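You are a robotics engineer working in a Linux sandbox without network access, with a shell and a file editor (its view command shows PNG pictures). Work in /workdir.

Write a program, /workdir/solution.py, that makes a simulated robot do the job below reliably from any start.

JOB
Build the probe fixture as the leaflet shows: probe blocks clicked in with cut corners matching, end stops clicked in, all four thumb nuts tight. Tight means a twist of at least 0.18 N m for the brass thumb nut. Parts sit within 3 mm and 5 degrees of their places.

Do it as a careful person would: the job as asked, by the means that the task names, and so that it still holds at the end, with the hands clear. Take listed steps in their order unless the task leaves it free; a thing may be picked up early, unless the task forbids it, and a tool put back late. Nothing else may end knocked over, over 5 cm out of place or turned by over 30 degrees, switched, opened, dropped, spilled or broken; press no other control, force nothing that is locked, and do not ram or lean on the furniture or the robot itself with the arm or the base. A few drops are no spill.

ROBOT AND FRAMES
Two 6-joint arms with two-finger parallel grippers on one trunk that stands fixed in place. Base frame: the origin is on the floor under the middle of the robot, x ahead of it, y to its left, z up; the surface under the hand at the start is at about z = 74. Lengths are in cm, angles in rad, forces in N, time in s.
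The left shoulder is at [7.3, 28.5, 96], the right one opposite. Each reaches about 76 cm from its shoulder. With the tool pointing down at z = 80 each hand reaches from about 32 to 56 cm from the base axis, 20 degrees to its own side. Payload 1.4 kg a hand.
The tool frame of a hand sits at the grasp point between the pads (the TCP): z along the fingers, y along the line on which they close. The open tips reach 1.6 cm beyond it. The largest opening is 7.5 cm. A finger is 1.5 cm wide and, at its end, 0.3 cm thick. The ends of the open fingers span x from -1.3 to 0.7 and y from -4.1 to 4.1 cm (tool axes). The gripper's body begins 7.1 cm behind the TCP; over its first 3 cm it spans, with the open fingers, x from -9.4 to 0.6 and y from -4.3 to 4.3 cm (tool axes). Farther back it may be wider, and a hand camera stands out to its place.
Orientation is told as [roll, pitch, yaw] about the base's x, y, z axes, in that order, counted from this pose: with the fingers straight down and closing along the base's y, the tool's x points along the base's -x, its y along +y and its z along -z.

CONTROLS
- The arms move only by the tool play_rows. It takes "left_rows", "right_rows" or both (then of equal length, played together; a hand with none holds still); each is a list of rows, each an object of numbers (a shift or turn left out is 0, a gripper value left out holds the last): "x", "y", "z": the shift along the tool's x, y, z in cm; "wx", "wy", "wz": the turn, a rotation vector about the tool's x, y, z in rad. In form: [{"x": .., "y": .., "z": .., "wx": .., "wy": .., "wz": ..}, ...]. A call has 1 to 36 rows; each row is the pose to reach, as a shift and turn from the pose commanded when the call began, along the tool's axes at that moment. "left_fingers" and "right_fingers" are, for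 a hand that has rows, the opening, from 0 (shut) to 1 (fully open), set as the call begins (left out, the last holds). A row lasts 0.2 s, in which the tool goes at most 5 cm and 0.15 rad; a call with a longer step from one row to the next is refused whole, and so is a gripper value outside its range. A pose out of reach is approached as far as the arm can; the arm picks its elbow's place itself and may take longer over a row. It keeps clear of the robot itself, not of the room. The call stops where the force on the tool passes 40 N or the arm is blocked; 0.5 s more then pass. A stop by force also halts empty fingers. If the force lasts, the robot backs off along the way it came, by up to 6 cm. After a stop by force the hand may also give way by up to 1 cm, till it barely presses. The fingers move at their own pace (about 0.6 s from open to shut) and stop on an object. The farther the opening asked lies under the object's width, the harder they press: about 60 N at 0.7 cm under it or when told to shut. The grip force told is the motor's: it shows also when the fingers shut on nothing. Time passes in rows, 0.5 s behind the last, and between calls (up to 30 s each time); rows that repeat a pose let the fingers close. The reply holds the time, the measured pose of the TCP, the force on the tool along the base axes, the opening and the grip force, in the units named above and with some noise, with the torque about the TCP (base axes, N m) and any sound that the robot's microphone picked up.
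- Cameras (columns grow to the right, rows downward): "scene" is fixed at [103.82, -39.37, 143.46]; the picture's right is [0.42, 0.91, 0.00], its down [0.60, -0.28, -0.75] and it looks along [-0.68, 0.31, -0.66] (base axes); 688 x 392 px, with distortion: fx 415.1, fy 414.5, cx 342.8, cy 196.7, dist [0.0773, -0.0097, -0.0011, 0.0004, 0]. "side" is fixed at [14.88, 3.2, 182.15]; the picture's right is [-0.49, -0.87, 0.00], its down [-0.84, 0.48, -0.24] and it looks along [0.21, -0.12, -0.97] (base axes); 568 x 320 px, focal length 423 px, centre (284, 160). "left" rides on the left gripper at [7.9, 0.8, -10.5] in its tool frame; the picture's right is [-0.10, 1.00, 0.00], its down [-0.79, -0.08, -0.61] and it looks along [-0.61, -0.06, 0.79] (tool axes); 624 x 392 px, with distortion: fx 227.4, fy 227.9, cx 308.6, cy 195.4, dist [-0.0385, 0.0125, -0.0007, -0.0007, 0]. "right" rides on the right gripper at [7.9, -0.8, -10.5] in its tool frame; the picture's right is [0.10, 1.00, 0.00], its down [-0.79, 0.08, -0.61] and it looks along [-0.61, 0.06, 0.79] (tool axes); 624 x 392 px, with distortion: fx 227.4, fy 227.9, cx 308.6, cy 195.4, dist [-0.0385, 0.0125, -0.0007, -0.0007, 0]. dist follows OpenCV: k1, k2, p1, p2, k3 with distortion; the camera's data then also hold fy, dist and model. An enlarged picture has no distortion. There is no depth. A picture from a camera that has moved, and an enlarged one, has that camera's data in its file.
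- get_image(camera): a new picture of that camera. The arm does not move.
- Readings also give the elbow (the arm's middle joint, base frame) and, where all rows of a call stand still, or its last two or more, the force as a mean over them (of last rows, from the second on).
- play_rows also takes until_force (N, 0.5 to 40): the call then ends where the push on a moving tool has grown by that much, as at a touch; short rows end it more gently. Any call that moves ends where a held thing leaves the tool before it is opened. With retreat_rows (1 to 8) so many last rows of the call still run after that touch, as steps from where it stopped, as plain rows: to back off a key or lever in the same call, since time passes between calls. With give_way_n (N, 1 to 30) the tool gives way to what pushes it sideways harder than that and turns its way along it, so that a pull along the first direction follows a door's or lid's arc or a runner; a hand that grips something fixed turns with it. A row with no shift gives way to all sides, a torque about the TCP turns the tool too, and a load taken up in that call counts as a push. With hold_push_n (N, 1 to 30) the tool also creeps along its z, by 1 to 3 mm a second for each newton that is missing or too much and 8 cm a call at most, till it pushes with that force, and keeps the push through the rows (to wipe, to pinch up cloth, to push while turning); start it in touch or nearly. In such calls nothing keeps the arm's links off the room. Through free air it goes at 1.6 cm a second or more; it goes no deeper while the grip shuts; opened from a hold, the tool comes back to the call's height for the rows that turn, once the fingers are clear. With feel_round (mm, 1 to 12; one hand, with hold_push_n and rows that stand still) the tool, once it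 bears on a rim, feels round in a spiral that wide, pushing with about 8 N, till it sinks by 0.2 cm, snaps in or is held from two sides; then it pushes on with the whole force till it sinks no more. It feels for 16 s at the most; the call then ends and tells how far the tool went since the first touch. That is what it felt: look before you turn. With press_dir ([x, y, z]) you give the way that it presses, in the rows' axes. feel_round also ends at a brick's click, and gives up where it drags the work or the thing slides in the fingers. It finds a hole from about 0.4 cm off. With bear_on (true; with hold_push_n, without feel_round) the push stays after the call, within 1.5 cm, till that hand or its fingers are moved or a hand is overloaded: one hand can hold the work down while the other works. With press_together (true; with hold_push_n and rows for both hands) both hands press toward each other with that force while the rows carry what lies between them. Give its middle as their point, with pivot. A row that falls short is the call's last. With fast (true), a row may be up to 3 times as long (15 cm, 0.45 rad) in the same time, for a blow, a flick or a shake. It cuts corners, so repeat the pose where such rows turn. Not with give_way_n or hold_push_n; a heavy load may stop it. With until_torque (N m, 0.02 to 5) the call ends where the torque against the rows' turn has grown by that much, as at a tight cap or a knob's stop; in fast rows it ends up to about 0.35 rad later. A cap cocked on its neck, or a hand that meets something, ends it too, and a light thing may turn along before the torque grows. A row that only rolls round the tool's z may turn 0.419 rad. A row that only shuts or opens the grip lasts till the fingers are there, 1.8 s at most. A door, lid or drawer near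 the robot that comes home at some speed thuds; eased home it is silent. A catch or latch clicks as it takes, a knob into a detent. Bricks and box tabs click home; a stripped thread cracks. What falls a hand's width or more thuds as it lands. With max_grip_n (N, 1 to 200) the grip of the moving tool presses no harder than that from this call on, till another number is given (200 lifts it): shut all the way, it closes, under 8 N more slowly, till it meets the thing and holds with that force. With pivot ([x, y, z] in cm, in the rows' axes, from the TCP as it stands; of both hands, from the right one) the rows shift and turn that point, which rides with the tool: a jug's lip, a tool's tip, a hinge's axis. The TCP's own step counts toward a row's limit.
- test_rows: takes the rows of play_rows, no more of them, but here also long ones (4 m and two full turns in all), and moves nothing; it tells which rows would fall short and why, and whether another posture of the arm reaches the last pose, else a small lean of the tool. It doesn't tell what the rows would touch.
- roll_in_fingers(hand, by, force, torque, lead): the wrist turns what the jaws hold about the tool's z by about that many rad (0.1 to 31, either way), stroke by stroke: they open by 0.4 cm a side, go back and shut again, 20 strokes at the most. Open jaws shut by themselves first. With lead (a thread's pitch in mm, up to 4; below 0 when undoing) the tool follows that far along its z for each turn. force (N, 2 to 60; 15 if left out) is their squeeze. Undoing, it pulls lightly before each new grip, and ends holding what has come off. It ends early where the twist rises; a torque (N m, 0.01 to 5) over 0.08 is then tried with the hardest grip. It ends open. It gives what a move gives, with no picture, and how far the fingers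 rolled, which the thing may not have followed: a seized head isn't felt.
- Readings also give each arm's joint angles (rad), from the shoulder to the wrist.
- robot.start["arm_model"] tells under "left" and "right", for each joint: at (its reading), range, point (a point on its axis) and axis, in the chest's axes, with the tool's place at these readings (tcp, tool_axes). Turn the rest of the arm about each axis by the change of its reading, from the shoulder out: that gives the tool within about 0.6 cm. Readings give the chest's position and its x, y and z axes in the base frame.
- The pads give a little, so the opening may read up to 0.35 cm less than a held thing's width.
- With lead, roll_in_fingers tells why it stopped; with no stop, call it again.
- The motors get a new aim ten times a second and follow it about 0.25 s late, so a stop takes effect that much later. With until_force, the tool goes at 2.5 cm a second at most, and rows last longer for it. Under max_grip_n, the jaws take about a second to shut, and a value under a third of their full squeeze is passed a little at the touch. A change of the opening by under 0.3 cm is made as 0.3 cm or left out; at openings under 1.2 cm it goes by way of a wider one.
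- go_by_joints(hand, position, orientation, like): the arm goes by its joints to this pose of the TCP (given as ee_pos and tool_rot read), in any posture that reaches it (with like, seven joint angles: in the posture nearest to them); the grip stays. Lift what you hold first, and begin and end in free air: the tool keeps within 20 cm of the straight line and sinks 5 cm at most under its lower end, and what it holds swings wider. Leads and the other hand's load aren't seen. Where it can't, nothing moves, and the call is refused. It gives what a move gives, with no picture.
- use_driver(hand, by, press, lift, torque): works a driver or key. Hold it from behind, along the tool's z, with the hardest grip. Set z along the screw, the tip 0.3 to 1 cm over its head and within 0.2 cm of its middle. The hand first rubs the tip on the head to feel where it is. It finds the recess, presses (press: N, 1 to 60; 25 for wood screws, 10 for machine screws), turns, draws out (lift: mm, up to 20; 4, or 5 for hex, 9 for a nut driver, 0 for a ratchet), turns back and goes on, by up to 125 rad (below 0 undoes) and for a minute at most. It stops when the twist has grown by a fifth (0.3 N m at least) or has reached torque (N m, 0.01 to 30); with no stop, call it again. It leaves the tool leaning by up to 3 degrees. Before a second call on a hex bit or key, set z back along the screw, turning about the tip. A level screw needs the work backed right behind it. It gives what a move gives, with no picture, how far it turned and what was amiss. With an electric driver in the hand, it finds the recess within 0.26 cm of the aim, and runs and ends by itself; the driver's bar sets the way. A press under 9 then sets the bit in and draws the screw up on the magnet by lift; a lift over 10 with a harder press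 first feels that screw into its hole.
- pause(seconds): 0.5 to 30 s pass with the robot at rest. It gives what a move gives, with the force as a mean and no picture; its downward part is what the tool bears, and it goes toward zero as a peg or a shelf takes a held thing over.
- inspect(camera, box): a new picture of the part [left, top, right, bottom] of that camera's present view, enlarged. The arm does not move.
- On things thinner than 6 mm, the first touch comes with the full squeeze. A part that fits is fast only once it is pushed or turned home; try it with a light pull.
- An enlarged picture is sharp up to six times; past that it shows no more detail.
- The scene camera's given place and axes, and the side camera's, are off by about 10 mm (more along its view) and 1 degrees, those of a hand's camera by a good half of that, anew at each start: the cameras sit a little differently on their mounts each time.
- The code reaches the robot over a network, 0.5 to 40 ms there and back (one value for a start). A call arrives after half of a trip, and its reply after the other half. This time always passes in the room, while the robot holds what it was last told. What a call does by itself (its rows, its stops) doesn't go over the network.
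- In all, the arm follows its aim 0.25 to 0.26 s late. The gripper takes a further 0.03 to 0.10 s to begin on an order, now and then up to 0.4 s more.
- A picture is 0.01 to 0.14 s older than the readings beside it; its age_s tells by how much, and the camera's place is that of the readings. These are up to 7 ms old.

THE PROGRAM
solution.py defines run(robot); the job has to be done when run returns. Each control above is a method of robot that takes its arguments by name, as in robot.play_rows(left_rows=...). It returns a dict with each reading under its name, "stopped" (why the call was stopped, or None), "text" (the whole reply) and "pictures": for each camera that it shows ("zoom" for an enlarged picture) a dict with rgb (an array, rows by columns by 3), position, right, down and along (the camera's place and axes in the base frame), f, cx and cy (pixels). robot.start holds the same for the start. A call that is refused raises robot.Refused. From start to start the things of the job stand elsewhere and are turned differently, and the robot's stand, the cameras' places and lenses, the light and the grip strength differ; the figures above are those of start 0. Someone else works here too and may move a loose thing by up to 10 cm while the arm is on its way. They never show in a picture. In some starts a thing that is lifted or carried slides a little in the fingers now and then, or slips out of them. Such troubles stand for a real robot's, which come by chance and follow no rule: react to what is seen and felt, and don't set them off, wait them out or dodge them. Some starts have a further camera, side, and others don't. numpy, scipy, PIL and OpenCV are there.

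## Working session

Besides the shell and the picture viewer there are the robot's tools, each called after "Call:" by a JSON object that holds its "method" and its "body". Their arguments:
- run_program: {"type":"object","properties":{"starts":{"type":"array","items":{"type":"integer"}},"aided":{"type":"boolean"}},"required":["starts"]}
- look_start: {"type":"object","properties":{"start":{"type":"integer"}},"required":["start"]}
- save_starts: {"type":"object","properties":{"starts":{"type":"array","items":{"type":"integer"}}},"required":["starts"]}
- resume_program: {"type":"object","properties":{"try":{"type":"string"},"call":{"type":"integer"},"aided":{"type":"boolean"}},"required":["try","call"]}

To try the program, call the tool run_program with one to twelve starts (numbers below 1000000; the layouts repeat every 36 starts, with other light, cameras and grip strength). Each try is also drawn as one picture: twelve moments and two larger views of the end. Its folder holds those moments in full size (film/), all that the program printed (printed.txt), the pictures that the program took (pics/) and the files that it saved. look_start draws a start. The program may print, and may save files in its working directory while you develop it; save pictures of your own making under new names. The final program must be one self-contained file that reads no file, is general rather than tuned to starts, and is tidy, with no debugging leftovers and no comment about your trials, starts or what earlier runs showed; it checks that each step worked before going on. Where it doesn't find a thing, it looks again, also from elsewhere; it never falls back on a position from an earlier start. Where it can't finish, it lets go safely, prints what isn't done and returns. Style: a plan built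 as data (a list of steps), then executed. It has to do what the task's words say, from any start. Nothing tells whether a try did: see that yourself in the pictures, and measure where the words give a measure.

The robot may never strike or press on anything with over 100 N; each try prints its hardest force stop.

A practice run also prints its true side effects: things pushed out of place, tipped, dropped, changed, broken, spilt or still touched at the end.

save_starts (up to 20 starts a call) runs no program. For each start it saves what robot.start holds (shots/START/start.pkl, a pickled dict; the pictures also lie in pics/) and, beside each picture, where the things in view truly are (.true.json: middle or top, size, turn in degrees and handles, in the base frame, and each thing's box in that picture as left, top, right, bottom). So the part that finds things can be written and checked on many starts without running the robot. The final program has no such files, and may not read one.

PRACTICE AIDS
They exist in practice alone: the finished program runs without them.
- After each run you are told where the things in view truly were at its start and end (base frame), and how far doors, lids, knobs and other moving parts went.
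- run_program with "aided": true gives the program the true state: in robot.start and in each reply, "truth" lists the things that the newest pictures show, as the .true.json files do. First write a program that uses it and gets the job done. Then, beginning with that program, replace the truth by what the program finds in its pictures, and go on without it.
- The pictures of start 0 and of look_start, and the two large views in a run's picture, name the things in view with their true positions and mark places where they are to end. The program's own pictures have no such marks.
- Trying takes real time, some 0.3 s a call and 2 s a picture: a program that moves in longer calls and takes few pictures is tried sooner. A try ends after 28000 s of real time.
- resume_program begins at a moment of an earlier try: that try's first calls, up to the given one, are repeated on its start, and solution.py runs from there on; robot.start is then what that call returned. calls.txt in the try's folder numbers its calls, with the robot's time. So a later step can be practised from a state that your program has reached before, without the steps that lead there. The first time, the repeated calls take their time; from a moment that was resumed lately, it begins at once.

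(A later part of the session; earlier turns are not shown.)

```bash
cd /workdir && cat src/a_geometry.py src/b_shapes.py src/c_vision.py
```

```text
"""Builds the probe fixture: probe blocks, springs, floating plate, thumb nuts, end stops.

All work is done in the frame of the fixture's base board: origin on the table under the board's
middle, x away from the robot, y to its left, z up; lengths in cm.  Each arm calibrates itself
against the board with its hand camera, finds the parts by fitting their shapes to pictures, and
plans grasps (with regrasps on the table where needed) against a height map of the workplace.
"""
import contextlib
import copy
import functools
import itertools
import math
import re
from dataclasses import dataclass, field, replace

import cv2
import numpy as np
from scipy.spatial import ConvexHull
from scipy.spatial.transform import Rotation

cv2.setNumThreads(1)

# ---------------------------------------------------------------- geometry

UP = np.array([0.0, 0.0, 1.0])
TOOL_DOWN = np.diag([-1.0, 1.0, -1.0])
DEG = math.pi / 180


class Trouble(Exception):
    """A step did not work out; it may be tried again."""


def norm(v):
    return np.linalg.norm(v, axis=-1)


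def unit(v):
    v = np.asarray(v, float)
    return v / (norm(v)[..., None] + 1e-12)


def rot(v):
    return cv2.Rodrigues(np.asarray(v, float).reshape(3, 1))[0]


def rotvec(R):
    return Rotation.from_matrix(R).as_rotvec()


def axis_rot(axis, angle):
    """Rotation about a coordinate axis (0, 1, 2); the angle may be an array."""
    angle = np.asarray(angle, float)
    i, j = (axis + 1) % 3, (axis + 2) % 3
    R = np.zeros(angle.shape + (3, 3))
    R[..., axis, axis] = 1
    R[..., i, i] = R[..., j, j] = np.cos(angle)
    R[..., j, i] = np.sin(angle)
    R[..., i, j] = -R[..., j, i]
    return R


def rot_x(angle):
    return axis_rot(0, angle)


def rot_y(angle):
    return axis_rot(1, angle)


def rot_z(angle):
    return axis_rot(2, angle)


def pose(R=None, p=(0.0, 0.0, 0.0)):
    R, p = np.eye(3) if R is None else np.asarray(R), np.asarray(p, float)
    T = np.zeros(np.broadcast_shapes(R.shape[:-2], p.shape[:-1]) + (4, 4))
    T[..., :3, :3], T[..., :3, 3], T[..., 3, 3] = R, p, 1
    return T


def shift(x=0.0, y=0.0, z=0.0):
    return pose(None, (x, y, z))


def inv(T):
    Rt = np.swapaxes(T[..., :3, :3], -1, -2)
    return pose(Rt, -(Rt @ T[..., :3, 3:])[..., 0])


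def apply(T, points):
    points = np.asarray(points, float)
    if T.ndim > 2:
        return points @ np.swapaxes(T[..., :3, :3], -1, -2) + T[..., None, :3, 3]
    return points @ T[:3, :3].T + T[:3, 3]


def motion(x):
    """The pose for a shift and a rotation vector."""
    return pose(rot(x[3:]), x[:3])


def six(T):
    """The shift and rotation vector of a pose."""
    return np.r_[T[:3, 3], rotvec(T[:3, :3])]


def about(point, R):
    """The motion that turns by R about a point."""
    return pose(R, point - (R @ np.asarray(point, float)))


def turn_between(a, b):
    """The smallest rotation that takes direction a to direction b."""
    a, b = unit(a), unit(b)
    return rot(unit(np.cross(a, b)) * math.acos(np.clip(a @ b, -1, 1)))


def tilt_of(T):
    return math.acos(np.clip(T[2, 2], -1, 1))


def yaw_of(T):
    return math.atan2(T[1, 0], T[0, 0])


def box(size_x, size_y, z0, z1, at=(0.0, 0.0)):
    corners = ((-1, -1), (1, -1), (1, 1), (-1, 1))
    return np.array([[at[0] + a * size_x / 2, at[1] + b * size_y / 2, z] for z in (z0, z1) for a, b in corners])


def keyed(size_x, size_y, cut, z0, z1, at=(0.0, 0.0)):
    """A box whose two upright edges on the +x side are cut off."""
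    x, y = size_x / 2, size_y / 2
    return np.array([[at[0] + a, at[1] + side * b, z] for z in (z0, z1) for side in (-1, 1)
                     for a, b in ((-x, y), (x - cut, y), (x, y - cut))])


def ring(radius, z, at=(0.0, 0.0), n=32):
    t = np.arange(n) * 2 * math.pi / n
    return np.c_[at[0] + radius * np.cos(t), at[1] + radius * np.sin(t), np.full(n, z)]


def cylinder(radius, z0, z1, at=(0.0, 0.0), n=32):
    return np.r_[ring(radius, z0, at, n), ring(radius, z1, at, n)]


class Hull:
    """The planes, sharp edges and evenly spread surface points of a convex solid."""
    known = {}

    @classmethod
    def of(cls, solid):
        key = solid.tobytes()
        return cls.known.get(key) or cls.known.setdefault(key, cls(solid))

    def __init__(self, solid):
        hull = ConvexHull(solid)
        self.planes = np.unique(hull.equations.round(6), axis=0)
        i, k = np.nonzero(((hull.equations[:, None, :3] * hull.equations[hull.neighbors, :3]).sum(-1) < 0.5)
                          & (hull.neighbors > np.arange(len(hull.neighbors))[:, None]))
        self.edges = solid[np.stack([hull.simplices[i, (k + 1) % 3], hull.simplices[i, (k + 2) % 3]], 1)]
        self.sides = np.stack([hull.equations[i], hull.equations[hull.neighbors[i, k]]], 1)
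        a, b, c = np.swapaxes(solid[hull.simplices], 0, 1)
        areas = np.cumsum(norm(np.cross(b - a, c - a))) / 2
        n = np.arange(1500)
        facet = np.searchsorted(areas, (n + 0.5) / len(n) * areas[-1])
        u, v = np.sqrt(n * 0.7548777 % 1)[:, None], (n * 0.5698403 % 1)[:, None]
        self.points = (1 - u) * a[facet] + u * (1 - v) * b[facet] + u * v * c[facet]
        self.normals = hull.equations[facet, :3] * areas[-1] / len(n)

    def hides(self, eye, points, grow=-0.015):
        """Whether the solid lies between the eye and each of the points."""
        a = points @ self.planes[:, :3].T + self.planes[:, 3] - grow
        b = self.planes[:, :3] @ eye + self.planes[:, 3] - grow
        t = a / np.where(a == b, 1e-9, a - b)
        return np.where(a > 0, np.where(b > 0, 2, t), 0).max(-1) < np.where((a <= 0) & (b > 0), t, 1).min(-1)


# ---------------------------------------------------------------- shapes of the kit and the gripper

TABLE_HEIGHT = 74.0
BOARD_TOP, SOCKET_TOP, POST_TOP = 1.8, 2.65, 5.9
BOARD = box(16.0, 23.0, BOARD_TOP - 0.6, BOARD_TOP)
DOTS = [(-3.3, -4.9), (-3.3, 4.9), (3.3, -4.9), (3.3, 4.9)]
SOCKETS = [(-3.3, -1.95), (-3.3, 1.95), (3.3, -1.95), (3.3, 1.95)]
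POSTS = [(5.8, 9.2), (5.8, -9.2), (-5.8, 9.2), (-5.8, -9.2)]
BASE = ([box(16.0, 23.0, 0, BOARD_TOP)] + [keyed(2.55, 3.35, 0.62, BOARD_TOP, SOCKET_TOP, at) for at in SOCKETS]
        + [cylinder(0.4, BOARD_TOP, POST_TOP, at) for at in POSTS])

TRAY_TOP = 0.7
TRAY_COLUMNS = (-8.25, -2.75, 2.75, 8.25)
TRAY = ([box(22.6, 22.6, 0, TRAY_TOP)] + [box(2.9, 3.7, TRAY_TOP, 1.4, (8.25, y)) for y in TRAY_COLUMNS]
        + [box(2.4, 1.6, TRAY_TOP, 1.4, (2.5, y)) for y in TRAY_COLUMNS]
        + [cylinder(0.33, TRAY_TOP, 1.5, (x, y)) for x in (-8.25, -3.0) for y in TRAY_COLUMNS])

LEAFLET_LEAN = 30 * DEG
LEAFLET = box(1.0, 42.6, 0, 30.3, (0.2, 0))

PLATE_TOP = 0.6
POCKETS = [(3.3, 5.25), (3.3, -5.25), (-3.3, 5.25), (-3.3, -5.25)]
PLATE = ([box(14.6, 21.4, 0, PLATE_TOP), box(1.35, 6.9, PLATE_TOP, 2.6)]
         + [box(2.06, 1.38, PLATE_TOP, 1.3, at) for at in POCKETS])

BLOCK = [keyed(2.04, 2.86, 0.48, 0, 0.75), box(2.6, 3.4, 0.75, 1.9), box(1.8, 3.1, 1.9, 3.0)]
SPRING = [cylinder(0.7, 0, 2.6)]
NUT = [cylinder(0.8, 0, 0.95), cylinder(1.28, 0.95, 2.0)]
STOP = [box(1.6, 0.9, 0, 0.7), box(2.1, 1.3, 0.7, 2.0)]

# A finger's sections from its end back: z, rear x, front x, thickness.
FINGER = np.array([[1.6, -0.8, 0.7, 0.28], [-1.0, -3.5, 0.65, 0.79], [-4.2, -7.5, 0.65, 2.15],
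                   [-4.7, -9.55, 0.65, 2.25], [-7.1, -9.55, 0.65, 2.25]])
# The rim of a finger's end as its own camera sees it, from the outer face round to the rear edge.
FINGER_RIM = np.array([[0.62, 1.1, -1.7], [0.62, 0.79, -1.0], [0.68, 0.28, 1.6], [0.7, 0.0, 1.6],
                       [-0.58, 0.0, 1.6], [-1.6, 0.0, 0.5]])


def finger_solid(width, side, sections):
    return np.array([[x, side * (width / 2 + t), z] for z, rear, front, thick in sections
                     for x in (rear, front) for t in (0, thick)])


def gripper_solids(width):
    """Convex pieces of the gripper in the tool's frame."""
    fingers = [finger_solid(width, side, FINGER[i:i + 2]) for side in (-1, 1) for i in range(len(FINGER) - 1)]
    return fingers + [box(10.4, max(8.8, width + 4.6), -9.0, -5.9, (-4.4, 0))]


@functools.lru_cache(maxsize=64)
def gripper_points(width):
    """Balls (places and radii, in the tool's frame) that stand for the gripper, its camera and the wrist."""
    balls = []
    for z in (1.6, 1.3, 1.0, 0.65, 0.3, -0.1, -0.6, -1.2, -1.9, -2.7, -3.7, -4.8, -6.0):
        rear, front, thick = (np.interp(-z, -FINGER[:, 0], column) for column in FINGER[:, 1:].T)
        radius = 0.0 if z > 0.5 else thick / 2
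        xs = np.linspace(rear + radius, front - radius, int((front - rear) / max(0.35, 0.8 * thick)) + 2)
        balls += [(x, side * (width / 2 + t), z, radius) for x in xs for side in (-1, 1)
                  for t in {radius, thick - radius}]
    balls += [(x, y, -7.4, 1.5) for x in np.linspace(-8.4, -0.5, 5) for y in np.linspace(-3.4, 3.4, 5)]
    balls += [(-4.4, 0, z, radius) for z, radius in ((-11, 3.4), (-14, 3.6), (-17, 4.2), (-20.5, 4.4), (-24, 4.4))]
    balls += [(8.7, y, -11.4, 1.9) for y in (-0.8, 0.8)] + [(x, 0, -12.8, 1.9) for x in (0.5, 3.0, 5.5)]
    balls = np.array(balls)
    return balls[:, :3], balls[:, 3] + 0.05 * np.maximum(0.5 - balls[:, 2], 0)

# ---------------------------------------------------------------- pictures and shape fitting

def sample(image, uv):
    uv = np.asarray(uv, np.float32)
    grid = uv[None] if uv.ndim == 2 else uv
    out = cv2.remap(image, grid[..., 0], grid[..., 1], cv2.INTER_LINEAR, borderMode=cv2.BORDER_REPLICATE)
    return out[0] if uv.ndim == 2 else out


def camera_pose(data):
    u, _, v = np.linalg.svd(np.array([data["right"], data["down"], data["along"]], float).T)
    return pose(u @ v, data["position"])


def straightened(data):
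    """A camera's picture without the distortion of its lens."""
    K = np.array([[data["f"], 0, data["cx"] - 0.5], [0, data["f"], data["cy"] - 0.5], [0, 0, 1]])
    return {**data, "rgb": cv2.undistort(data["rgb"], K, np.array(data.get("dist", np.zeros(5)), float))}


def disc(radius):
    size = 2 * max(int(round(radius)), 0) + 1
    return cv2.getStructuringElement(cv2.MORPH_ELLIPSE, (size, size))


class Picture:
    """An undistorted picture, its camera's pose T, and the pixels that the gripper hides."""
    recent_channels = {}

    def __init__(self, data, T):
        self.rgb, self.T = data["rgb"], T
        self.f, self.centre = data["f"], np.array([data["cx"], data["cy"]]) - 0.5
        self.size = np.array(self.rgb.shape[1::-1])
        self.hidden = np.zeros(self.rgb.shape[:2], np.uint8)
        self.explained = self.hidden.copy()
        self.stamp = object()

    def project(self, points):
        c = apply(inv(self.T), points)
        return c[..., :2] / np.maximum(c[..., 2:], 0.5) * self.f + self.centre

    def depth(self, points):
        return apply(inv(self.T), points)[..., 2]

    def rays(self, uv):
        xy = (np.asarray(uv, float) - self.centre) / self.f
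        return np.concatenate([xy, np.ones_like(xy[..., :1])], -1) @ self.T[:3, :3].T

    def on_plane(self, uv, z):
        d = self.rays(uv)
        return self.T[:3, 3] + d * ((z - self.T[2, 3]) / np.minimum(d[..., 2:], -1e-3))

    def inside(self, uv, border=2):
        return ((uv > border) & (uv < self.size - 1 - border)).all(-1)

    def paint(self, solids, grow=0.0, mask=None):
        """Mask of the outlines of convex solids, grown by so many pixels."""
        mask = np.zeros_like(self.hidden) if mask is None else mask
        for solid in solids:
            solid = solid[self.depth(solid) > 1.0]
            if len(solid) > 2:
                hull = cv2.convexHull((np.clip(self.project(solid), -6000, 6000) * 8).astype(np.int32))
                cv2.fillConvexPoly(mask, hull, 1, cv2.LINE_8, 3)
                if grow >= 0.5:
                    cv2.polylines(mask, [hull], True, 1, int(2 * grow), cv2.LINE_8, 3)
        return mask

    def closeup(self, point, span):
        """The square of this width around a point, seen head-on at a fixed number of pixels to the cm."""
        way = point - self.T[:3, 3]
        T = pose(turn_between(self.T[:3, 2], way) @ self.T[:3, :3], self.T[:3, 3])
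        n, f = int(span * CLOSEUP_SCALE), CLOSEUP_SCALE * max(norm(way), 5.0)
        crop = Picture({"rgb": np.zeros((n, n, 3), np.uint8), "f": f, "cx": n / 2, "cy": n / 2}, T)
        uv = self.project(T[:3, 3] + 20 * crop.rays(np.stack(np.meshgrid(np.arange(n), np.arange(n)), -1)))
        crop.rgb = sample(cv2.GaussianBlur(self.rgb, (0, 0), max(0.35 * self.f / f, 0.1)), uv)
        crop.hidden = sample(self.hidden, uv) | ~self.inside(uv, 0)
        return crop

    def moved(self, pixels):
        """The same picture with its optical centre shifted."""
        twin = copy.copy(self)
        twin.centre = self.centre + pixels
        return twin

    def channel(self, name):
        """A picture that is about 1 on things of the named colour and 0 elsewhere."""
        key, cache = (self.stamp, name), self.recent_channels
        if key in cache:
            value = cache.pop(key)
        elif name == "rgb":
            value = cv2.GaussianBlur(self.rgb.astype(np.float32), (0, 0), 0.7)
        else:
            r, g, b = cv2.split(self.channel("rgb"))
            value = CHANNELS[name](r, g, b, np.maximum(np.maximum(r, g), b)).astype(np.float32)
        cache[key] = value
        if len(cache) > 48:
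            del cache[next(iter(cache))]
        return value


CLOSEUP_SCALE = 30


def ramp(x, low, high):
    return np.clip((x - low) / (high - low), 0, 1)


def wiry(r, g, b, v, scale=CLOSEUP_SCALE):
    """High where a picture with so many pixels to the cm is dense with thin lines."""
    grey = (r + g + b) / 3
    high, low = (cv2.morphologyEx(grey, op, disc(0.17 * scale)) for op in (cv2.MORPH_CLOSE, cv2.MORPH_OPEN))
    contrast = (high - low) / (high + 40)
    usual = cv2.dilate(cv2.GaussianBlur(contrast, (0, 0), 0.2 * scale), np.ones((int(1.4 * scale),) * 2))
    lines = ramp(contrast / np.clip(0.6 * usual, 0.1, 0.3), 0.42, 1.0)
    lines = cv2.morphologyEx(cv2.morphologyEx(lines, cv2.MORPH_CLOSE, disc(0.3 * scale)), cv2.MORPH_OPEN, disc(0.2 * scale))
    return cv2.GaussianBlur(lines, (0, 0), 0.04 * scale)


def blackish(r, g, b, v):
    """High where the picture is grey and much darker than the things around."""
    return ramp(v / (cv2.blur(cv2.dilate(v, np.ones((15, 15))), (61, 61)) + 10), 0.5, 0.22) \
        * ramp((v - np.minimum(np.minimum(r, g), b)) / (v + 20), 0.4, 0.25)


CHANNELS = {
    "board": lambda r, g, b, v: ramp((r - b) / (v + 20), 0.03, 0.33) * ramp((r - g) / (v + 20), 0.03, 0.14),
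    "orange": lambda r, g, b, v: ramp((r - b) / (v + 20), 0.10, 0.45) * ramp((g - b) / (v + 20), 0.04, 0.11)
    * ramp((r + 50 * ramp(r, 232, 252) - g) / (v + 20), 0.08, 0.22),
    "red": lambda r, g, b, v: ramp((r - g) / (v + 20), 0.10, 0.40) * ramp((g - b) / (v + 20), 0.14, 0.07),
    "green": lambda r, g, b, v: ramp((g - np.maximum(r, b * 0.9)) / (v + 20), 0.07, 0.24),
    "blue": lambda r, g, b, v: ramp((b - (r + g) / 2) / (v + 20), 0.14, 0.34),
    "yellow": lambda r, g, b, v: ramp((g - b) / (v + 20), 0.07, 0.32) * ramp((g - r) / (v + 20), 0.14, 0.04)
    * ramp((g - b + 3) / (np.abs(r - b) + 6), 0.42, 0.55),
    "light": lambda r, g, b, v: np.minimum(np.minimum(r, g), b) / 120,
    "dark": lambda r, g, b, v: -np.log(v + 15) * 1.5,
    "brass": lambda r, g, b, v: np.maximum(
        ramp((r - b) / (v + 20), 0.12, 0.40) * ramp((g - b) / (np.abs(r - b) + 6), 0.25, 0.45),
        ramp(g, 225, 248) * (0.5 + ramp(r - b, 5, 40) / 2)),
    "wire": wiry,
    "distant wire": functools.partial(wiry, scale=17),
    "black": blackish,
}


@dataclass
class Contour:
    """Points on a model edge with their directions; the named channel is high on their inner side."""
    points: np.ndarray
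    directions: np.ndarray
    channel: str = None
    rounding: float = 0.0
    max_reach: float = 1e3
    least: float = 0.2
    glossy: bool = False    # whether glare may turn the inner side white

    def only(self, keep, **changes):
        return replace(self, points=self.points[keep], directions=self.directions[keep], **changes)


def outline(pic, T, solid, channel, step=5.0, **options):
    """The contour of a convex solid (given in the frame T) as the picture's camera sees it."""
    rays = unit(apply(inv(pic.T) @ T, solid))
    c = rays @ turn_between(UP, rays.sum(0))
    xy = c[:, :2] / np.maximum(c[:, 2:], 0.02) * 1000
    i = cv2.convexHull(xy.astype(np.float32), returnPoints=False, clockwise=False)[:, 0]
    return chain(pic, T, solid[i], solid[np.roll(i, -1)], channel, step, **options)


def chain(pic, T, starts, ends, channel, step=5.0, **options):
    """The contour along straight pieces."""
    depth = np.maximum(pic.depth(apply(T, (starts + ends) / 2)), 8.0)
    length = norm(ends - starts) * pic.f / depth + 1e-9
    total = np.r_[0, np.cumsum(length)]
    n = int(np.clip(total[-1] / step, 14, 300))
    t = (np.arange(n) + 0.5) * total[-1] / n
    k = np.searchsorted(total, t) - 1
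    along = ends[k] - starts[k]
    return Contour(starts[k] + along * ((t - total[k]) / length[k])[:, None], unit(along), channel, **options)


def peak(profile, weight):
    """Index (with fraction) and height of each row's weighted maximum."""
    k = np.argmax((profile * weight)[:, 1:-1], 1) + 1
    rows = np.arange(len(k))
    a, b, c = profile[rows, k - 1], profile[rows, k], profile[rows, k + 1]
    return k + np.clip(0.5 * (a - c) / np.minimum(a - 2 * b + c, -1e-6), -1, 1), b


def find_edges(pic, T, contour, reach, hidden):
    """Seeks the picture's edges across a contour: points, normals, places found, seen, found."""
    world = apply(T, contour.points)
    uv, depth = pic.project(world), pic.depth(world)
    tangent = unit(pic.project(world + 0.01 * contour.directions @ T[:3, :3].T) - uv)
    normal = np.c_[tangent[:, 1], -tangent[:, 0]]
    bulge = normal * (contour.rounding * pic.f / np.maximum(depth, 1))[:, None]
    uv = uv + bulge
    pace = max(0.5, reach / 12)

    def profile(image, at, offsets):
        grid = at[:, None] + normal[:, None] * offsets[None, :, None]
        return sum(sample(image, grid + tangent[:, None] * k) for k in (-1.5, 0, 1.5)) / 3

    def colour_edge(at, offsets, weight):
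        p = profile(pic.channel("rgb"), at, np.r_[offsets[0] - 0.5, offsets, offsets[-1] + 0.5])
        k, height = peak(norm(p[:, 2:] - p[:, :-2]), weight)
        return at + normal * (offsets[0] + 0.5 * k)[:, None], height

    if contour.channel:
        offsets = np.arange(-reach - 4 * pace, reach + 4.01 * pace, pace)
        p = profile(pic.channel(contour.channel), uv, offsets)
        fall = (p[:, :-6] + p[:, 1:-5] - p[:, 5:-1] - p[:, 6:]) / 2
        if contour.glossy:
            p = profile(pic.channel("rgb"), uv, offsets)
            glare = ramp(p[:, :-6].min(-1), 150, 220) * ramp((p[:, 1:-5] - p[:, 5:-1]).max(-1), 5, 40)
            fall = np.maximum(fall, 0.7 * glare)
        offsets = offsets[3:-3]
        k, height = peak(fall, 1 - 0.35 * (offsets / reach) ** 2)
        edge, found = uv + normal * (offsets[0] + pace * k)[:, None], height > contour.least
        if reach < 6 and contour.channel != "wire":
            offsets = np.arange(-2, 2.01, 0.5)
            edge = colour_edge(edge, offsets, 1 - 0.12 * offsets ** 2)[0]
    else:
        offsets = np.arange(-reach - 0.5, reach + 0.51, 0.5)
        edge, height = colour_edge(uv, offsets, 1 - 0.3 * (offsets / reach) ** 2)
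        found = height > 5
    seen = pic.inside(uv) & (depth > 4) & (sample(hidden, uv) == 0)
    return contour.points, normal, edge - bulge, seen, seen & found & pic.inside(edge) & (sample(hidden, edge) == 0)


@dataclass
class Fit:
    T: np.ndarray
    information: np.ndarray
    matched: float
    count: int
    pics: list


def fit_pose(pics, contours, T, spread, reaches, hidden=None, centre=None, play=1e-3):
    """Moves the pose T till the model's contours lie on the pictures' edges.

    spread holds the prior's deviations about `centre` (T if left out) in the model's axes, or its
    information matrix; reaches the search distances in pixels, one a round.  Each picture may
    shift by about `play` pixels.
    """
    centre = T if centre is None else centre
    prior = np.eye(6 + 2 * len(pics)) / play ** 2
    prior[:6, :6] = np.diag(1 / np.square(spread)) if np.ndim(spread) == 1 else spread
    hidden = hidden or [pic.hidden for pic in pics]
    shifts = np.zeros((len(pics), 2))
    for reach in reaches:
        edges, seen = [], 0
        for k, (pic, mask) in enumerate(zip(pics, hidden)):
            found_here = [(np.zeros((0, 3)), np.zeros((0, 2)), np.zeros((0, 2)))]
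            for contour in contours(pic, T):
                if reach <= contour.max_reach and len(contour.points):
                    points, normal, edge, visible, found = find_edges(pic.moved(shifts[k]), T, contour, reach, mask)
                    found_here.append((points[found], normal[found], edge[found]))
                    seen += visible.sum() if contour.channel else found.sum()
            edges.append([np.concatenate(column) for column in zip(*found_here)])
        if sum(len(e[0]) for e in edges) < 8:
            return Fit(T, np.zeros((6, 6)), 0.0, 0, pics)
        for scale in (reach / 2, reach / 4, reach / 5):
            rows, errors = [], []
            for k, (pic, (points, normal, edge)) in enumerate(zip(pics, edges)):
                M = inv(pic.T) @ T
                c = apply(M, points)
                xy = c[:, :2] / c[:, 2:]
                errors.append(((xy * pic.f + pic.centre + shifts[k] - edge) * normal).sum(1))
                slope = (np.c_[normal, -(normal * xy).sum(1)] * pic.f / c[:, 2:]) @ M[:3, :3]
                rows.append(np.c_[slope, np.cross(points, slope), np.kron(np.eye(len(pics))[k], normal)])
            J, error, scale = np.concatenate(rows), np.concatenate(errors), max(scale, 0.6)
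            weight = 1 / (1 + (error / scale) ** 2) ** 2 / (1.5 * scale) ** 2
            information = (J.T * weight) @ J
            state = np.r_[six(inv(centre) @ T), shifts.ravel()]
            step = np.linalg.solve(information + prior, -J.T @ (weight * error) - prior @ state)
            T, shifts = T @ motion(step[:6]), shifts + step[6:].reshape(-1, 2)
    count = int((np.abs(error + J @ step) < 1.3).sum())
    return Fit(T, information[:6, :6], count / max(seen, 1), count, [pic.moved(s) for pic, s in zip(pics, shifts)])
```

```bash
cd /workdir && cat src/d_arm.py src/e_room.py
```

```text
# ---------------------------------------------------------------- the arms

SHOULDER, UPPER_ARM, FOREARM, FOREARM_BEND, WRIST_LINK = 2.0, 26.4, 25.224, 0.24017, 7.39
WRIST_TO_TCP = np.array([4.40, 0.0, 16.64])
REAL_JOINTS = [0, 1, 3, 4, 5, 6]
FRICTION = np.array([0.15, 0.33, 0.2, 0.2, 0.27, 0.27]) * DEG
STIFFNESS = np.array([80.0, 80.0, 80.0, 10.0, 10.0, 10.0])  # of the joints' springs, N m per rad
STRAIGHTEST = 0.5       # the elbow's reading below which the arm is too stretched to be guided
RESTING = np.array([0.0, 0.2, 1.5, 1.2, 1.57, 0.0])     # a posture well clear of the table and the trunk
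MAX_OPENING = 7.5
PAD = np.array([-0.05, 0.0, 0.95])  # the middle of a finger's end, in the tool's frame
ROW_KEYS = ("x", "y", "z", "wx", "wy", "wz")


def forward(q, side):
    """Tool pose, joint places and joint axes in the arm's own frame; q may hold many postures."""
    q = np.asarray(q, float)
    plane = rot_z(side * q[..., 0])
    pitch = np.cumsum(q[..., 1:4], -1)
    shoulder = SHOULDER * plane[..., 0]
    elbow = shoulder + UPPER_ARM * (plane @ rot_y(pitch[..., 0]))[..., 2]
    wrist = elbow + FOREARM * (plane @ rot_y(pitch[..., 1] - FOREARM_BEND))[..., 2]
    link = plane @ rot_y(pitch[..., 2])
    centre = wrist + WRIST_LINK * link[..., 2]
    hand = link @ rot_x(side * (q[..., 4] - math.pi / 2))
    R = hand @ rot_z(side * q[..., 5])
    places = np.stack([0 * shoulder, shoulder, elbow, wrist, centre, centre], -2)
    axes = np.stack([side * plane[..., 2]] + [plane[..., 1]] * 3 + [side * hand[..., 0], side * hand[..., 2]], -2)
    return pose(R, centre + R @ WRIST_TO_TCP), places, axes


def inverse(T, side):
    """Joint angles for tool poses in the arm's own frame; NaN where out of reach."""
    R = T[..., :3, :3]
    centre = T[..., :3, 3] - R @ WRIST_TO_TCP
    heading = np.arctan2(centre[..., 1], centre[..., 0])
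    local = rot_z(-heading) @ R
    swing = -np.arcsin(np.clip(local[..., 1, 2], -1, 1))
    pitch = np.arctan2(local[..., 0, 2], local[..., 2, 2]) % (2 * math.pi)
    rest = rot_x(-swing) @ rot_y(-pitch) @ local
    out = norm(centre[..., :2]) - SHOULDER - WRIST_LINK * np.sin(pitch)
    up = centre[..., 2] - WRIST_LINK * np.cos(pitch)
    cosine = (out ** 2 + up ** 2 - UPPER_ARM ** 2 - FOREARM ** 2) / (2 * UPPER_ARM * FOREARM)
    bend = np.arccos(np.where(np.abs(cosine) < 1, cosine, np.nan))
    lean = np.arctan2(out, up) - np.arctan2(FOREARM * np.sin(bend), UPPER_ARM + FOREARM * np.cos(bend))
    elbow = bend + FOREARM_BEND
    return np.stack([side * heading, lean, elbow, pitch - lean - elbow, side * swing + math.pi / 2,
                     side * np.arctan2(rest[..., 1, 0], rest[..., 0, 0])], -1)


def gravity_torques(T, places, axes):
    """Rough joint torques (N m) of the links' weight."""
    hand = T[..., :3, 3] + T[..., :3, :3] @ np.array([-3.8, 0.0, -11.7])
    middles = (places[..., 1:4, :] + places[..., 2:5, :]) / 2
    links = [(1.2, middles[..., 0, :], 2), (1.0, middles[..., 1, :], 3), (0.45, middles[..., 2, :], 4), (1.2, hand, 6)]
    torque = np.zeros(axes.shape[:-1])
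    for mass, middle, borne_by in links:
        lever = middle[..., None, :] - places[..., :borne_by, :]
        torque[..., :borne_by] += 0.098 * mass * np.cross(axes[..., :borne_by, :], -lever)[..., 2]
    return torque


def twists(frame):
    """Matrix that turns a small motion in a frame's own axes into the same motion in the outer ones."""
    R, p = frame[..., :3, :3], frame[..., :3, 3]
    turn = np.concatenate([np.cross(p[..., None], R, axis=-2), R], -2)
    return np.concatenate([np.concatenate([R, 0 * R], -2), turn], -1)


def softened(information, scatter):
    """The information that is left of a measurement with this much scatter on top."""
    return np.linalg.solve(np.eye(6) + information @ scatter, information)


class ArmModel:
    """Turns joint readings into true poses, and learns how from sights of the board and the fingertips."""

    MOUNT, EYE, OFFSET, SAG, PLAY = (slice(6 * i, 6 * i + 6) for i in range(5))
    SPREAD = np.r_[3.0, 3.0, 1.5, 0.6 * DEG, 1.0 * DEG, 6 * DEG,
                   0.5, 0.5, 0.9, 0.6 * DEG, 0.6 * DEG, 0.6 * DEG,
                   np.array([1e-3, 0.7, 0.7, 2.5, 2.5, 2.5]) * DEG,
                   np.array([1e-3, 0.05, 0.1, 0.25, 0.4, 0.2]) * DEG,
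                   np.array([1e-3, 1e-3, 1e-3, 0.2, 0.15, 0.15]) * DEG]
    SCATTER = np.diag(np.square([0.04, 0.04, 0.04, 0.1 * DEG, 0.1 * DEG, 0.1 * DEG]))
    FINGER_SCATTER = np.diag(np.square([0.02, 0.02, 0.03, 0.2 * DEG, 0.5 * DEG, 0.2 * DEG]))

    def __init__(self, side, mount, eye):
        self.side, self.told_mount, self.told_eye = side, mount, eye
        self.sights, self.fingers = [], []
        self.covariance = np.diag(self.SPREAD ** 2)
        self.set(np.zeros(30))

    def set(self, x):
        self.x = x
        self.mount, self.eye = self.told_mount @ motion(x[self.MOUNT]), self.told_eye @ motion(x[self.EYE])

    def bend(self, q):
        torque = gravity_torques(*forward(q, self.side))
        return self.x[self.OFFSET] + self.x[self.SAG] * torque + self.x[self.PLAY] * np.tanh(torque / 0.08)

    def tool(self, q):
        return self.mount @ forward(q + self.bend(q), self.side)[0]

    def joints(self, T):
        """The readings at which the tool truly is at T."""
        q = inverse(inv(self.mount) @ T, self.side)
        return q - self.bend(q - self.x[self.OFFSET])

    def camera_slopes(self, q):
        """Camera poses, and how each parameter moves them (about the board's origin, in its axes)."""
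        torque = gravity_torques(*forward(q, self.side))
        T, places, axes = forward(q + self.bend(q), self.side)
        camera = self.mount @ T @ self.eye
        axes = axes @ self.mount[:3, :3].T
        joint = np.swapaxes(np.concatenate([np.cross(apply(self.mount, places), axes), axes], -1), -1, -2)
        blocks = [np.broadcast_to(twists(self.mount), joint.shape), twists(camera), joint,
                  joint * torque[..., None, :], joint * np.tanh(torque / 0.08)[..., None, :]]
        return camera, np.concatenate(blocks, -1)

    def doubt(self, q):
        """Covariance of the board's pose as it will appear to the camera at q."""
        J = self.camera_slopes(q)[1]
        return J @ self.covariance @ J.T + self.SCATTER

    def add_sight(self, q, camera, information):
        self.sights.append((q, camera, softened(information, self.SCATTER)))
        del self.sights[12:-60]
        self.learn()

    def add_fingers(self, fit):
        """Takes in the tool's pose as fitted in the camera's frame."""
        self.fingers.append(fit)
        self.learn()

    def learn(self):
        for _ in range(3):
            A, b = np.diag(self.SPREAD ** -2), -self.x / self.SPREAD ** 2
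            if self.sights:
                q, seen, weight = (np.array(column) for column in zip(*self.sights))
                camera, J = self.camera_slopes(q)
                E = camera @ inv(seen)
                error = np.c_[E[:, :3, 3], rotvec(E[:, :3, :3])]
                misfit = np.einsum("ni,nij,nj->n", error, weight, error)
                JW = np.swapaxes(J, 1, 2) @ weight / (1 + misfit / (12 + 2 * np.median(misfit)))[:, None, None]
                A, b = A + (JW @ J).sum(0), b - (JW @ error[..., None]).sum(0)[:, 0]
            for fit in self.fingers:
                J, weight = twists(self.eye), softened(fit.information, self.FINGER_SCATTER)
                A[self.EYE, self.EYE] += J.T @ weight @ J
                b[self.EYE] -= J.T @ weight @ six(self.eye @ fit.T)
            self.covariance = np.linalg.inv(A)
            self.set(self.x + self.covariance @ b)


def eased(steps):
    """Fractions of a way, one a row, that start and end gently; no step exceeds 1 / steps."""
    if steps <= 0.3:
        return np.ones(1)
    n = int(math.ceil(1.25 * steps + 1.5))
    while True:
        t = (np.arange(n) + 0.5) / n
        speed = np.minimum(1, np.minimum(t * n / 1.6, (1 - t) * n / 2.6))
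        if speed.max() / speed.sum() * steps <= 1:
            return np.cumsum(speed) / speed.sum()
        n += 1


def above(tools, height):
    """Tool poses drawn back by a height, as steeply as open fingers can slide off what lies between them."""
    across = tools[..., :3, 1]
    way = UP - across * across[..., 2:]
    return pose(p=height * way / np.maximum(way[..., 2:], 0.4)) @ tools


class Arm:
    """One arm with its gripper and camera.  Poses are true ones, in the board's frame."""

    def __init__(self, robot, name, world_from_base):
        self.robot, self.name, self.side = robot, name, 1 if name == "right" else -1
        start = robot.start
        layout = start["arm_model"][name]
        self.root = shift(*(np.array(start["chest position"]) + [*layout["point"][0][:2], layout["point"][1][2]]))
        self.limits = np.array(layout["range"])[REAL_JOINTS]
        self.take(start)
        self.lens = {k: v for k, v in start["pictures"][name].items() if k != "rgb"}
        self.frame = np.array(start["pictures"][name]["rgb"].shape[1::-1])
        eye = inv(self.root @ self.read) @ camera_pose(self.lens)
        self.model = ArmModel(self.side, world_from_base @ self.root, eye)
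        self.aim = self.read
        self.correction = np.eye(4)
        self.latched, self.pushing, self.lag = False, 0.0, np.zeros(3)
        self.held = self.hand = self.grip_view = None   # the part in the fingers, its pose in the tool's frame, its picture

    def take(self, reply):
        """Stores a reply's readings."""
        self.reply = reply
        roll, pitch, yaw = reply[self.name + "_tool_rot"]
        R = rot_z(yaw) @ rot_y(pitch) @ rot_x(roll) @ TOOL_DOWN
        self.read = inv(self.root) @ pose(R, reply[self.name + "_ee_pos"])
        q, coarse = inverse(self.read, self.side), np.array(reply[self.name + "_joint angles"])[REAL_JOINTS]
        self.q = q if np.abs(q - coarse).max() < 0.02 else coarse
        self.width = reply[self.name + "_gripper_width"]
        self.force, self.torque = np.array(reply[self.name + "_force"]), np.array(reply[self.name + "_wrist_torque"])

    @property
    def tool(self):
        return self.correction @ self.model.tool(self.q)

    @property
    def camera(self):
        return self.tool @ self.model.eye

    @property
    def load(self):
        return None if self.held is None else apply(self.hand, self.held.kind.points)

    def joints(self, T):
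        return self.model.joints(inv(self.correction) @ T)

    def slack(self, q):
        """How far postures stay from the joints' ends and from the stretched elbow; below 0 if unusable."""
        slack = np.minimum((q - self.limits[:, 0]).min(-1), (self.limits[:, 1] - q).min(-1))
        return np.nan_to_num(np.minimum(slack, (q[..., 2] - STRAIGHTEST - 0.03) / 1.2), nan=-1.0)

    def poses_for(self, q):
        """The poses to send for these aims of the joints, kept within what the joints can do."""
        q = q + np.maximum(STRAIGHTEST - q[..., 2:3], 0) * [0, -0.5, 1, -0.5, 0, 0]
        return forward(np.clip(q, self.limits[:, 0] + 0.01, self.limits[:, 1] - 0.01), self.side)[0]

    def call(self, control, **arguments):
        """Uses one of the robot's controls, and listens for a catch that snaps shut or pops open."""
        reply = getattr(self.robot, control)(**arguments)
        for sound in re.findall("snap|click|pop", reply["text"]):
            log("heard", sound)
            self.latched = sound != "pop"
        return reply

    def play(self, aims, opening=None, **options):
        """Sends the motors through these aims, a row or more each.  Returns why it stopped, if it did."""
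        way, stretch = [], 3 if options.get("fast") else 1
        for before, T in zip([self.aim, *aims], aims):
            step = six(inv(before) @ T)
            n = int(max(norm(step[:3]) / 4.8, norm(step[3:]) / 0.145) / stretch) + 1
            way += [before @ motion(step * (k + 1) / n) for k in range(n)]
        if opening is not None:
            options[self.name + "_fingers"] = float(np.clip(opening / MAX_OPENING, 0, 1))
        for first in range(0, len(way), 36):
            part = way[first:first + 36]
            rows = [dict(zip(ROW_KEYS, six(inv(self.aim) @ T).round(5).tolist())) for T in part]
            self.take(self.call("play_rows", **{self.name + "_rows": rows}, **options))
            self.aim = part[-1]
            stopped = self.reply["stopped"] or ("out of reach" if "out of reach" in self.reply["text"] else None)
            if stopped:
                log("stopped", stopped, re.findall("as the arm can.*", self.reply["text"]))
                self.relax()
                return stopped
        return None

    def relax(self):
        """Makes the pose that the arm has its aim: it then presses on nothing, and the aim is known exactly."""
        self.aim, self.pushing, name = self.read, 0.0, self.name
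        self.take(self.call("go_by_joints", hand=name, position=self.reply[name + "_ee_pos"],
                            orientation=self.reply[name + "_tool_rot"], like=self.reply[name + "_joint angles"]))

    def grip(self, opening, rows=1, **options):
        self.play([self.aim] * rows, opening, **options)

    def lead_for(self, q, force, point):
        """How far the joints' aims must lie beyond q for the tool to exert a force (N) at a point."""
        _, places, axes = forward(q + self.model.bend(q), self.side)
        mount = self.correction @ self.model.mount
        moments = np.cross(np.expand_dims(point, -2) - apply(mount, places), force) / 100
        return (axes @ mount[:3, :3].T * moments).sum(-1) / STIFFNESS

    def strain(self, postures, rows):
        """Moves the joints' aims straight from posture to posture, wherever the joints themselves are held."""
        now = inverse(self.aim, self.side)
        way = [np.where(np.isfinite(now), now, self.q)]
        for q in postures:
            way += list(np.linspace(way[-1], q, int(max(rows, np.abs(q - way[-1]).sum() / 0.13 + 1)) + 1)[1:])
        return self.play(self.poses_for(np.array(way[1:])))

    def bearing(self, q, push=0.0):
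        """The joints' lead with which the tool bears its load and pushes it down with so many newtons."""
        middle, weight = (PAD, 0.0) if self.held is None else (apply(self.hand, self.held.kind.middle), self.held.kind.weight)
        T = self.correction @ self.model.tool(q)
        return self.lead_for(q, UP * (weight - push), T[..., :3, 3] + T[..., :3, :3] @ middle)

    def push(self, *forces):
        """Pushes straight down from where the tool stands, with one force after the other.

        A call must not end on a hard push: the soft wrist then trails so far that it counts as blocked.
        """
        self.pushing = forces[-1]
        return self.strain([self.q + self.bearing(self.q, force) for force in forces], 3)

    def aims_through(self, postures, speed=1.0, push=0.0):
        """Timed aims that take the joints through the postures; they lead each joint by its friction."""
        way = np.array([self.q, *postures])
        fine = np.concatenate([np.linspace(a, b, 8, endpoint=False) for a, b in zip(way, way[1:])] + [way[-1:]])
        T = forward(fine, self.side)[0]
        steps = inv(T[:-1]) @ T[1:]
        cost = np.maximum(norm(steps[:, :3, 3]) / 3.9, norm(rotvec(steps[:, :3, :3])) / 0.12) / speed
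        total = np.r_[0, np.cumsum(cost + 1e-9)]
        marks = eased(total[-1]) * total[-1]
        rows = np.stack([np.interp(marks, total, column) for column in fine.T], -1)
        lead = np.nan_to_num(inverse(self.aim, self.side) - self.q) - self.bearing(self.q, self.pushing)
        lead, self.pushing = np.clip(lead, -4 * FRICTION, 4 * FRICTION), push
        bound, aims = np.maximum(FRICTION, np.abs(lead)), []
        low, high = np.where(lead < 0, -bound, -FRICTION), np.where(lead > 0, bound, FRICTION)
        for row, step in zip(rows, np.diff(rows, axis=0, prepend=self.q[None])):
            fade = np.exp(-np.abs(step).max() / 0.15)
            low, high = -FRICTION + (low + FRICTION) * fade, FRICTION + (high - FRICTION) * fade
            lead = np.clip(lead + 5 * step, low, high)
            aims.append(row + lead)
        return self.poses_for(np.array(aims) + self.bearing(rows, push))

    def line(self, T, start=None):
        """Postures along the straight way of the tool to T."""
        start = self.tool if start is None else start
        way = six(inv(start) @ T)
        n = int(max(norm(way[:3]) / 1.5, norm(way[3:]) / 0.1)) + 1
        return self.joints(np.array([start @ motion(way * (k + 1) / n) for k in range(n)]))

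    def follow(self, postures, speed=1.0, push=0.0, **options):
        if (self.slack(np.array(postures)) < 0).any():
            raise Trouble("the way is out of reach")
        self.lag = np.zeros(3)
        return self.play(self.aims_through(postures, speed, push), **options)

    def rise(self, height, speed=0.6):
        """Lifts the tool by a height, or as far as the arm reaches."""
        way = self.line(shift(z=height) @ self.tool if self.held else above(self.tool, height))
        way = way[np.cumprod(self.slack(way) > 0.005) > 0]
        if len(way):
            self.follow(way, speed)

    def miss(self, T, point=PAD):
        """How far a point of the tool is from where the pose T has it."""
        return apply(self.tool, point) - apply(T, point)

    def step_to(self, T, point=PAD):
        """A short, slow move to T, aimed off by what a point of the tool has missed by in the steps before."""
        q = self.joints(shift(*-self.lag) @ T)
        if self.slack(q) < 0:
            raise Trouble("the way is out of reach")
        if self.strain([q + self.bearing(q)], 5):
            raise Trouble(f"the {self.name} arm was stopped on its way")
        miss = self.miss(T, point)
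        self.lag, self.pushing = np.clip(self.lag + 0.6 * miss, -0.3, 0.3), 0.0
        return miss

    def look(self, points=None, border=6.0, max_zoom=6.0):
        """A picture from the hand camera, enlarged to the points (the whole view if left out)."""
        low, high = np.zeros(2), self.frame.astype(float)
        if points is not None:
            c = apply(inv(self.camera), points)
            xy = np.clip(c[:, :2] / np.maximum(c[:, 2:], 1.0), -1.6, 1.6)
            r2 = (xy ** 2).sum(1, keepdims=True)
            xy = xy * (1 + self.lens["dist"][0] * r2 + self.lens["dist"][1] * r2 ** 2)
            uv = xy * self.lens["f"] + [self.lens["cx"], self.lens["cy"]]
            a, b = np.clip(uv.min(0) - border, low, high), np.clip(uv.max(0) + border, low, high)
            half = np.maximum((b - a) / 2, self.frame / max_zoom / 2.4)
            middle = np.clip((a + b) / 2, half, high - half)
            low, high = middle - half, middle + half
        data = self.call("inspect", camera=self.name, box=[round(float(v), 1) for v in (*low, *high)])["pictures"]["zoom"]
        pic = Picture(data, self.camera)
        pic.paint([apply(self.tool, solid) for solid in gripper_solids(self.width)],
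                  pic.f * (0.008 if self.model.fingers else 0.09), pic.hidden)
        return pic

    def look_at(self, point, span=7):
        """A close-up of the square of this width around a point."""
        return self.look(point + box(span - 2, span - 2, -2, 2)).closeup(point, span)


# ---------------------------------------------------------------- the workplace and free moves

@dataclass(eq=False)
class Thing:
    """Something in the workplace: convex solids in its own frame, and that frame's pose."""
    name: str
    solids: list
    T: np.ndarray = None
    solid: bool = True      # False for a zone that is merely kept clear of
    marks: list = ()        # shapes, with their channels and contour options, by which a camera finds it
    fixed: bool = False     # whether it is where it is to stay

    def placed(self):
        return [apply(self.T, solid) for solid in self.solids]

    def hides(self, eye, points, grow=-0.015):
        """Whether it lies between the eye and each of the points."""
        back = inv(self.T)
        return np.any([Hull.of(solid).hides(apply(back, eye), apply(back, points), grow) for solid in self.solids], 0)

    def distance(self, points):
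        """From points to the boxes (or, for round solids, cylinders) around the solids."""
        local, least = apply(inv(self.T), points), np.inf
        for solid in self.solids:
            low, high = solid.min(0), solid.max(0)
            half, p = (high - low) / 2, np.abs(local - (low + high) / 2)
            if len(solid) > 24:
                p = np.stack([norm(p[..., :2]) - half[0], p[..., 2] - half[2]], -1)
            else:
                p = p - half
            least = np.minimum(least, norm(np.maximum(p, 0)) + np.minimum(p.max(-1), 0))
        return least


def clearance(things, tools, width, load=None, cap=2.5, table=True):
    """Least gap between the things and the gripper (with a load's points) at each of the tool poses."""
    if tools.size > 16 * 500:
        flat = tools.reshape(-1, 4, 4)
        return np.concatenate([clearance(things, flat[k:k + 500], width, load, cap, table)
                               for k in range(0, len(flat), 500)]).reshape(tools.shape[:-2])
    points, radii = gripper_points(width)
    if load is not None:
        points, radii = np.r_[points, load], np.r_[radii, np.zeros(len(load))]
    world = apply(tools.reshape(-1, 4, 4), points)
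    bottoms = world[..., 2] - radii
    gaps = np.minimum(bottoms, cap) if table else np.full(bottoms.shape, cap)
    low, high = (world - radii[:, None]).min(1) - cap, (world + radii[:, None]).max(1) + cap
    for thing in things:
        corners = np.concatenate(thing.placed())
        a, b = corners.min(0), corners.max(0)
        rows, columns = np.nonzero(((low < b) & (high > a)).all(1)[:, None] & (bottoms < b[2] + cap))
        near = ((np.abs(world[rows, columns, :2] - (a + b)[:2] / 2) - (b - a)[:2] / 2).max(-1) < cap + radii[columns])
        rows, columns = rows[near], columns[near]
        gaps[rows, columns] = np.minimum(gaps[rows, columns], thing.distance(world[rows, columns]) - radii[columns])
    return gaps.min(1).reshape(tools.shape[:-2])


def raised(arm, T, rise):
    """A posture above the pose T, drawn toward the shoulder as far as the reach asks for."""
    inward = unit((arm.model.mount[:3, 3] - T[:3, 3]) * [1, 1, 0])
    q = arm.joints(np.array([shift(*(UP * rise + inward * rise * k)) @ T for k in (0, 0.3, 0.6, 1, 1.5, -0.4)]))
    return q[np.argmax(arm.slack(q) > 0.02)]


def exits(arm, T, rng, count=40):
    """Postures round about the pose T and higher up, some nearer to the middle of the arm's range; near ones first."""
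    q = arm.joints(pose(p=np.c_[rng.normal(0, 6, (4 * count, 2)), rng.uniform(0, 16, 4 * count)]) @ T)
    q[:, 1:] += np.maximum(rng.uniform(-0.4, 0.7, (len(q), 1)), 0) * (RESTING - q)[:, 1:]
    return sorted(q[arm.slack(q) > 0.02][:count], key=lambda posture: norm(posture - arm.joints(T)))


def route(arm, things, T, width, load=None, start=None):
    """Postures of a free way to the pose T, from where the arm is or from the pose `start`.

    The gap that is kept grows from what it is at either end.
    """
    ends, rng = np.array([arm.tool if start is None else start, T]), np.random.default_rng(0)
    first, last = arm.joints(ends)
    if arm.slack(last) < 0:
        raise Trouble("the way is out of reach")
    first, gaps = np.where(np.isfinite(first), first, arm.q), np.maximum(clearance(things, ends, width, load), [-9, 0])

    def free(way, margin):
        tools = arm.correction @ arm.model.tool(np.concatenate([np.linspace(a, b, int(np.abs(b - a).max() / 0.035) + 3)
                                                                for a, b in zip(way, way[1:])]))
        apart = (tools - ends[:, None])[..., :3, :]
        need = gaps[:, None] + 0.06 * margin * (norm(apart[..., 3]) + 3.5 * norm(norm(apart[..., :3])))
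        return (clearance(things, tools, width, load) > np.minimum(need.min(0), margin) - 0.07).all()

    for margin in (2.0, 0.7):
        for rises in ((0, 0), (3, 0), (0, 3), (3, 3), (7, 2), (2, 7), (7, 7), (12, 4), (4, 12), (12, 12)):
            way = [raised(arm, end, rise) for end, rise in zip(ends, rises) if rise] + [last]
            if (arm.slack(np.array(way)) >= 0).all() and free([first] + way, margin):
                return way
        outs, ins = (list(itertools.islice((q for q in exits(arm, end, rng) if free([posture, q], margin)), 8))
                     for end, posture in zip(ends, (first, last)))
        for way in sorted(itertools.product(outs, ins, [last]), key=lambda way: norm(np.diff([first, *way], axis=0)).sum()):
            if free(way[:2], margin):
                return list(way)
    raise Trouble("no free way found")


def tool_turn(yaw, pitch=0.0, roll=0.0):
    """The tool's axes; with a pitch above 0 the fingers point away from the camera's side."""
    return rot_z(yaw) @ rot_y(-np.asarray(pitch)) @ rot_x(roll) @ TOOL_DOWN


def viewpoints(arm, things, target, near, far, rng, margin=2.5, band=(-0.5, -0.17), lean=0.4, steepness=(0.0, 1.0)):
    """Free tool poses, and their postures, from which the camera sees the target in this band of its picture."""
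    n = 3000
    heading = math.atan2(*(target - arm.model.mount[:3, 3])[1::-1])
    R = tool_turn(heading + rng.uniform(-2, 2, n), rng.normal(0.1, lean, n), rng.normal(0, 0.3, n))
    rays = unit(np.c_[rng.uniform(-0.6, 0.6, n), rng.uniform(*band, n), np.ones(n)])
    seen_at = apply(arm.model.eye, rays * rng.uniform(near, far, (n, 1)))
    T = pose(R, target - (R @ seen_at[..., None])[..., 0])
    q = arm.joints(T)
    steep = unit((T @ arm.model.eye)[:, :3, 3] - target)[:, 2]
    keep = np.flatnonzero((arm.slack(q) > 0.12) & (T[:, 2, 3] > margin + 1) & (steep > steepness[0]) & (steep < steepness[1]))[:160]
    if not len(keep):
        return T[keep], q[keep]
    keep = keep[clearance(things, T[keep], MAX_OPENING, None, margin + 0.1) > margin]
    return T[keep], q[keep]
```

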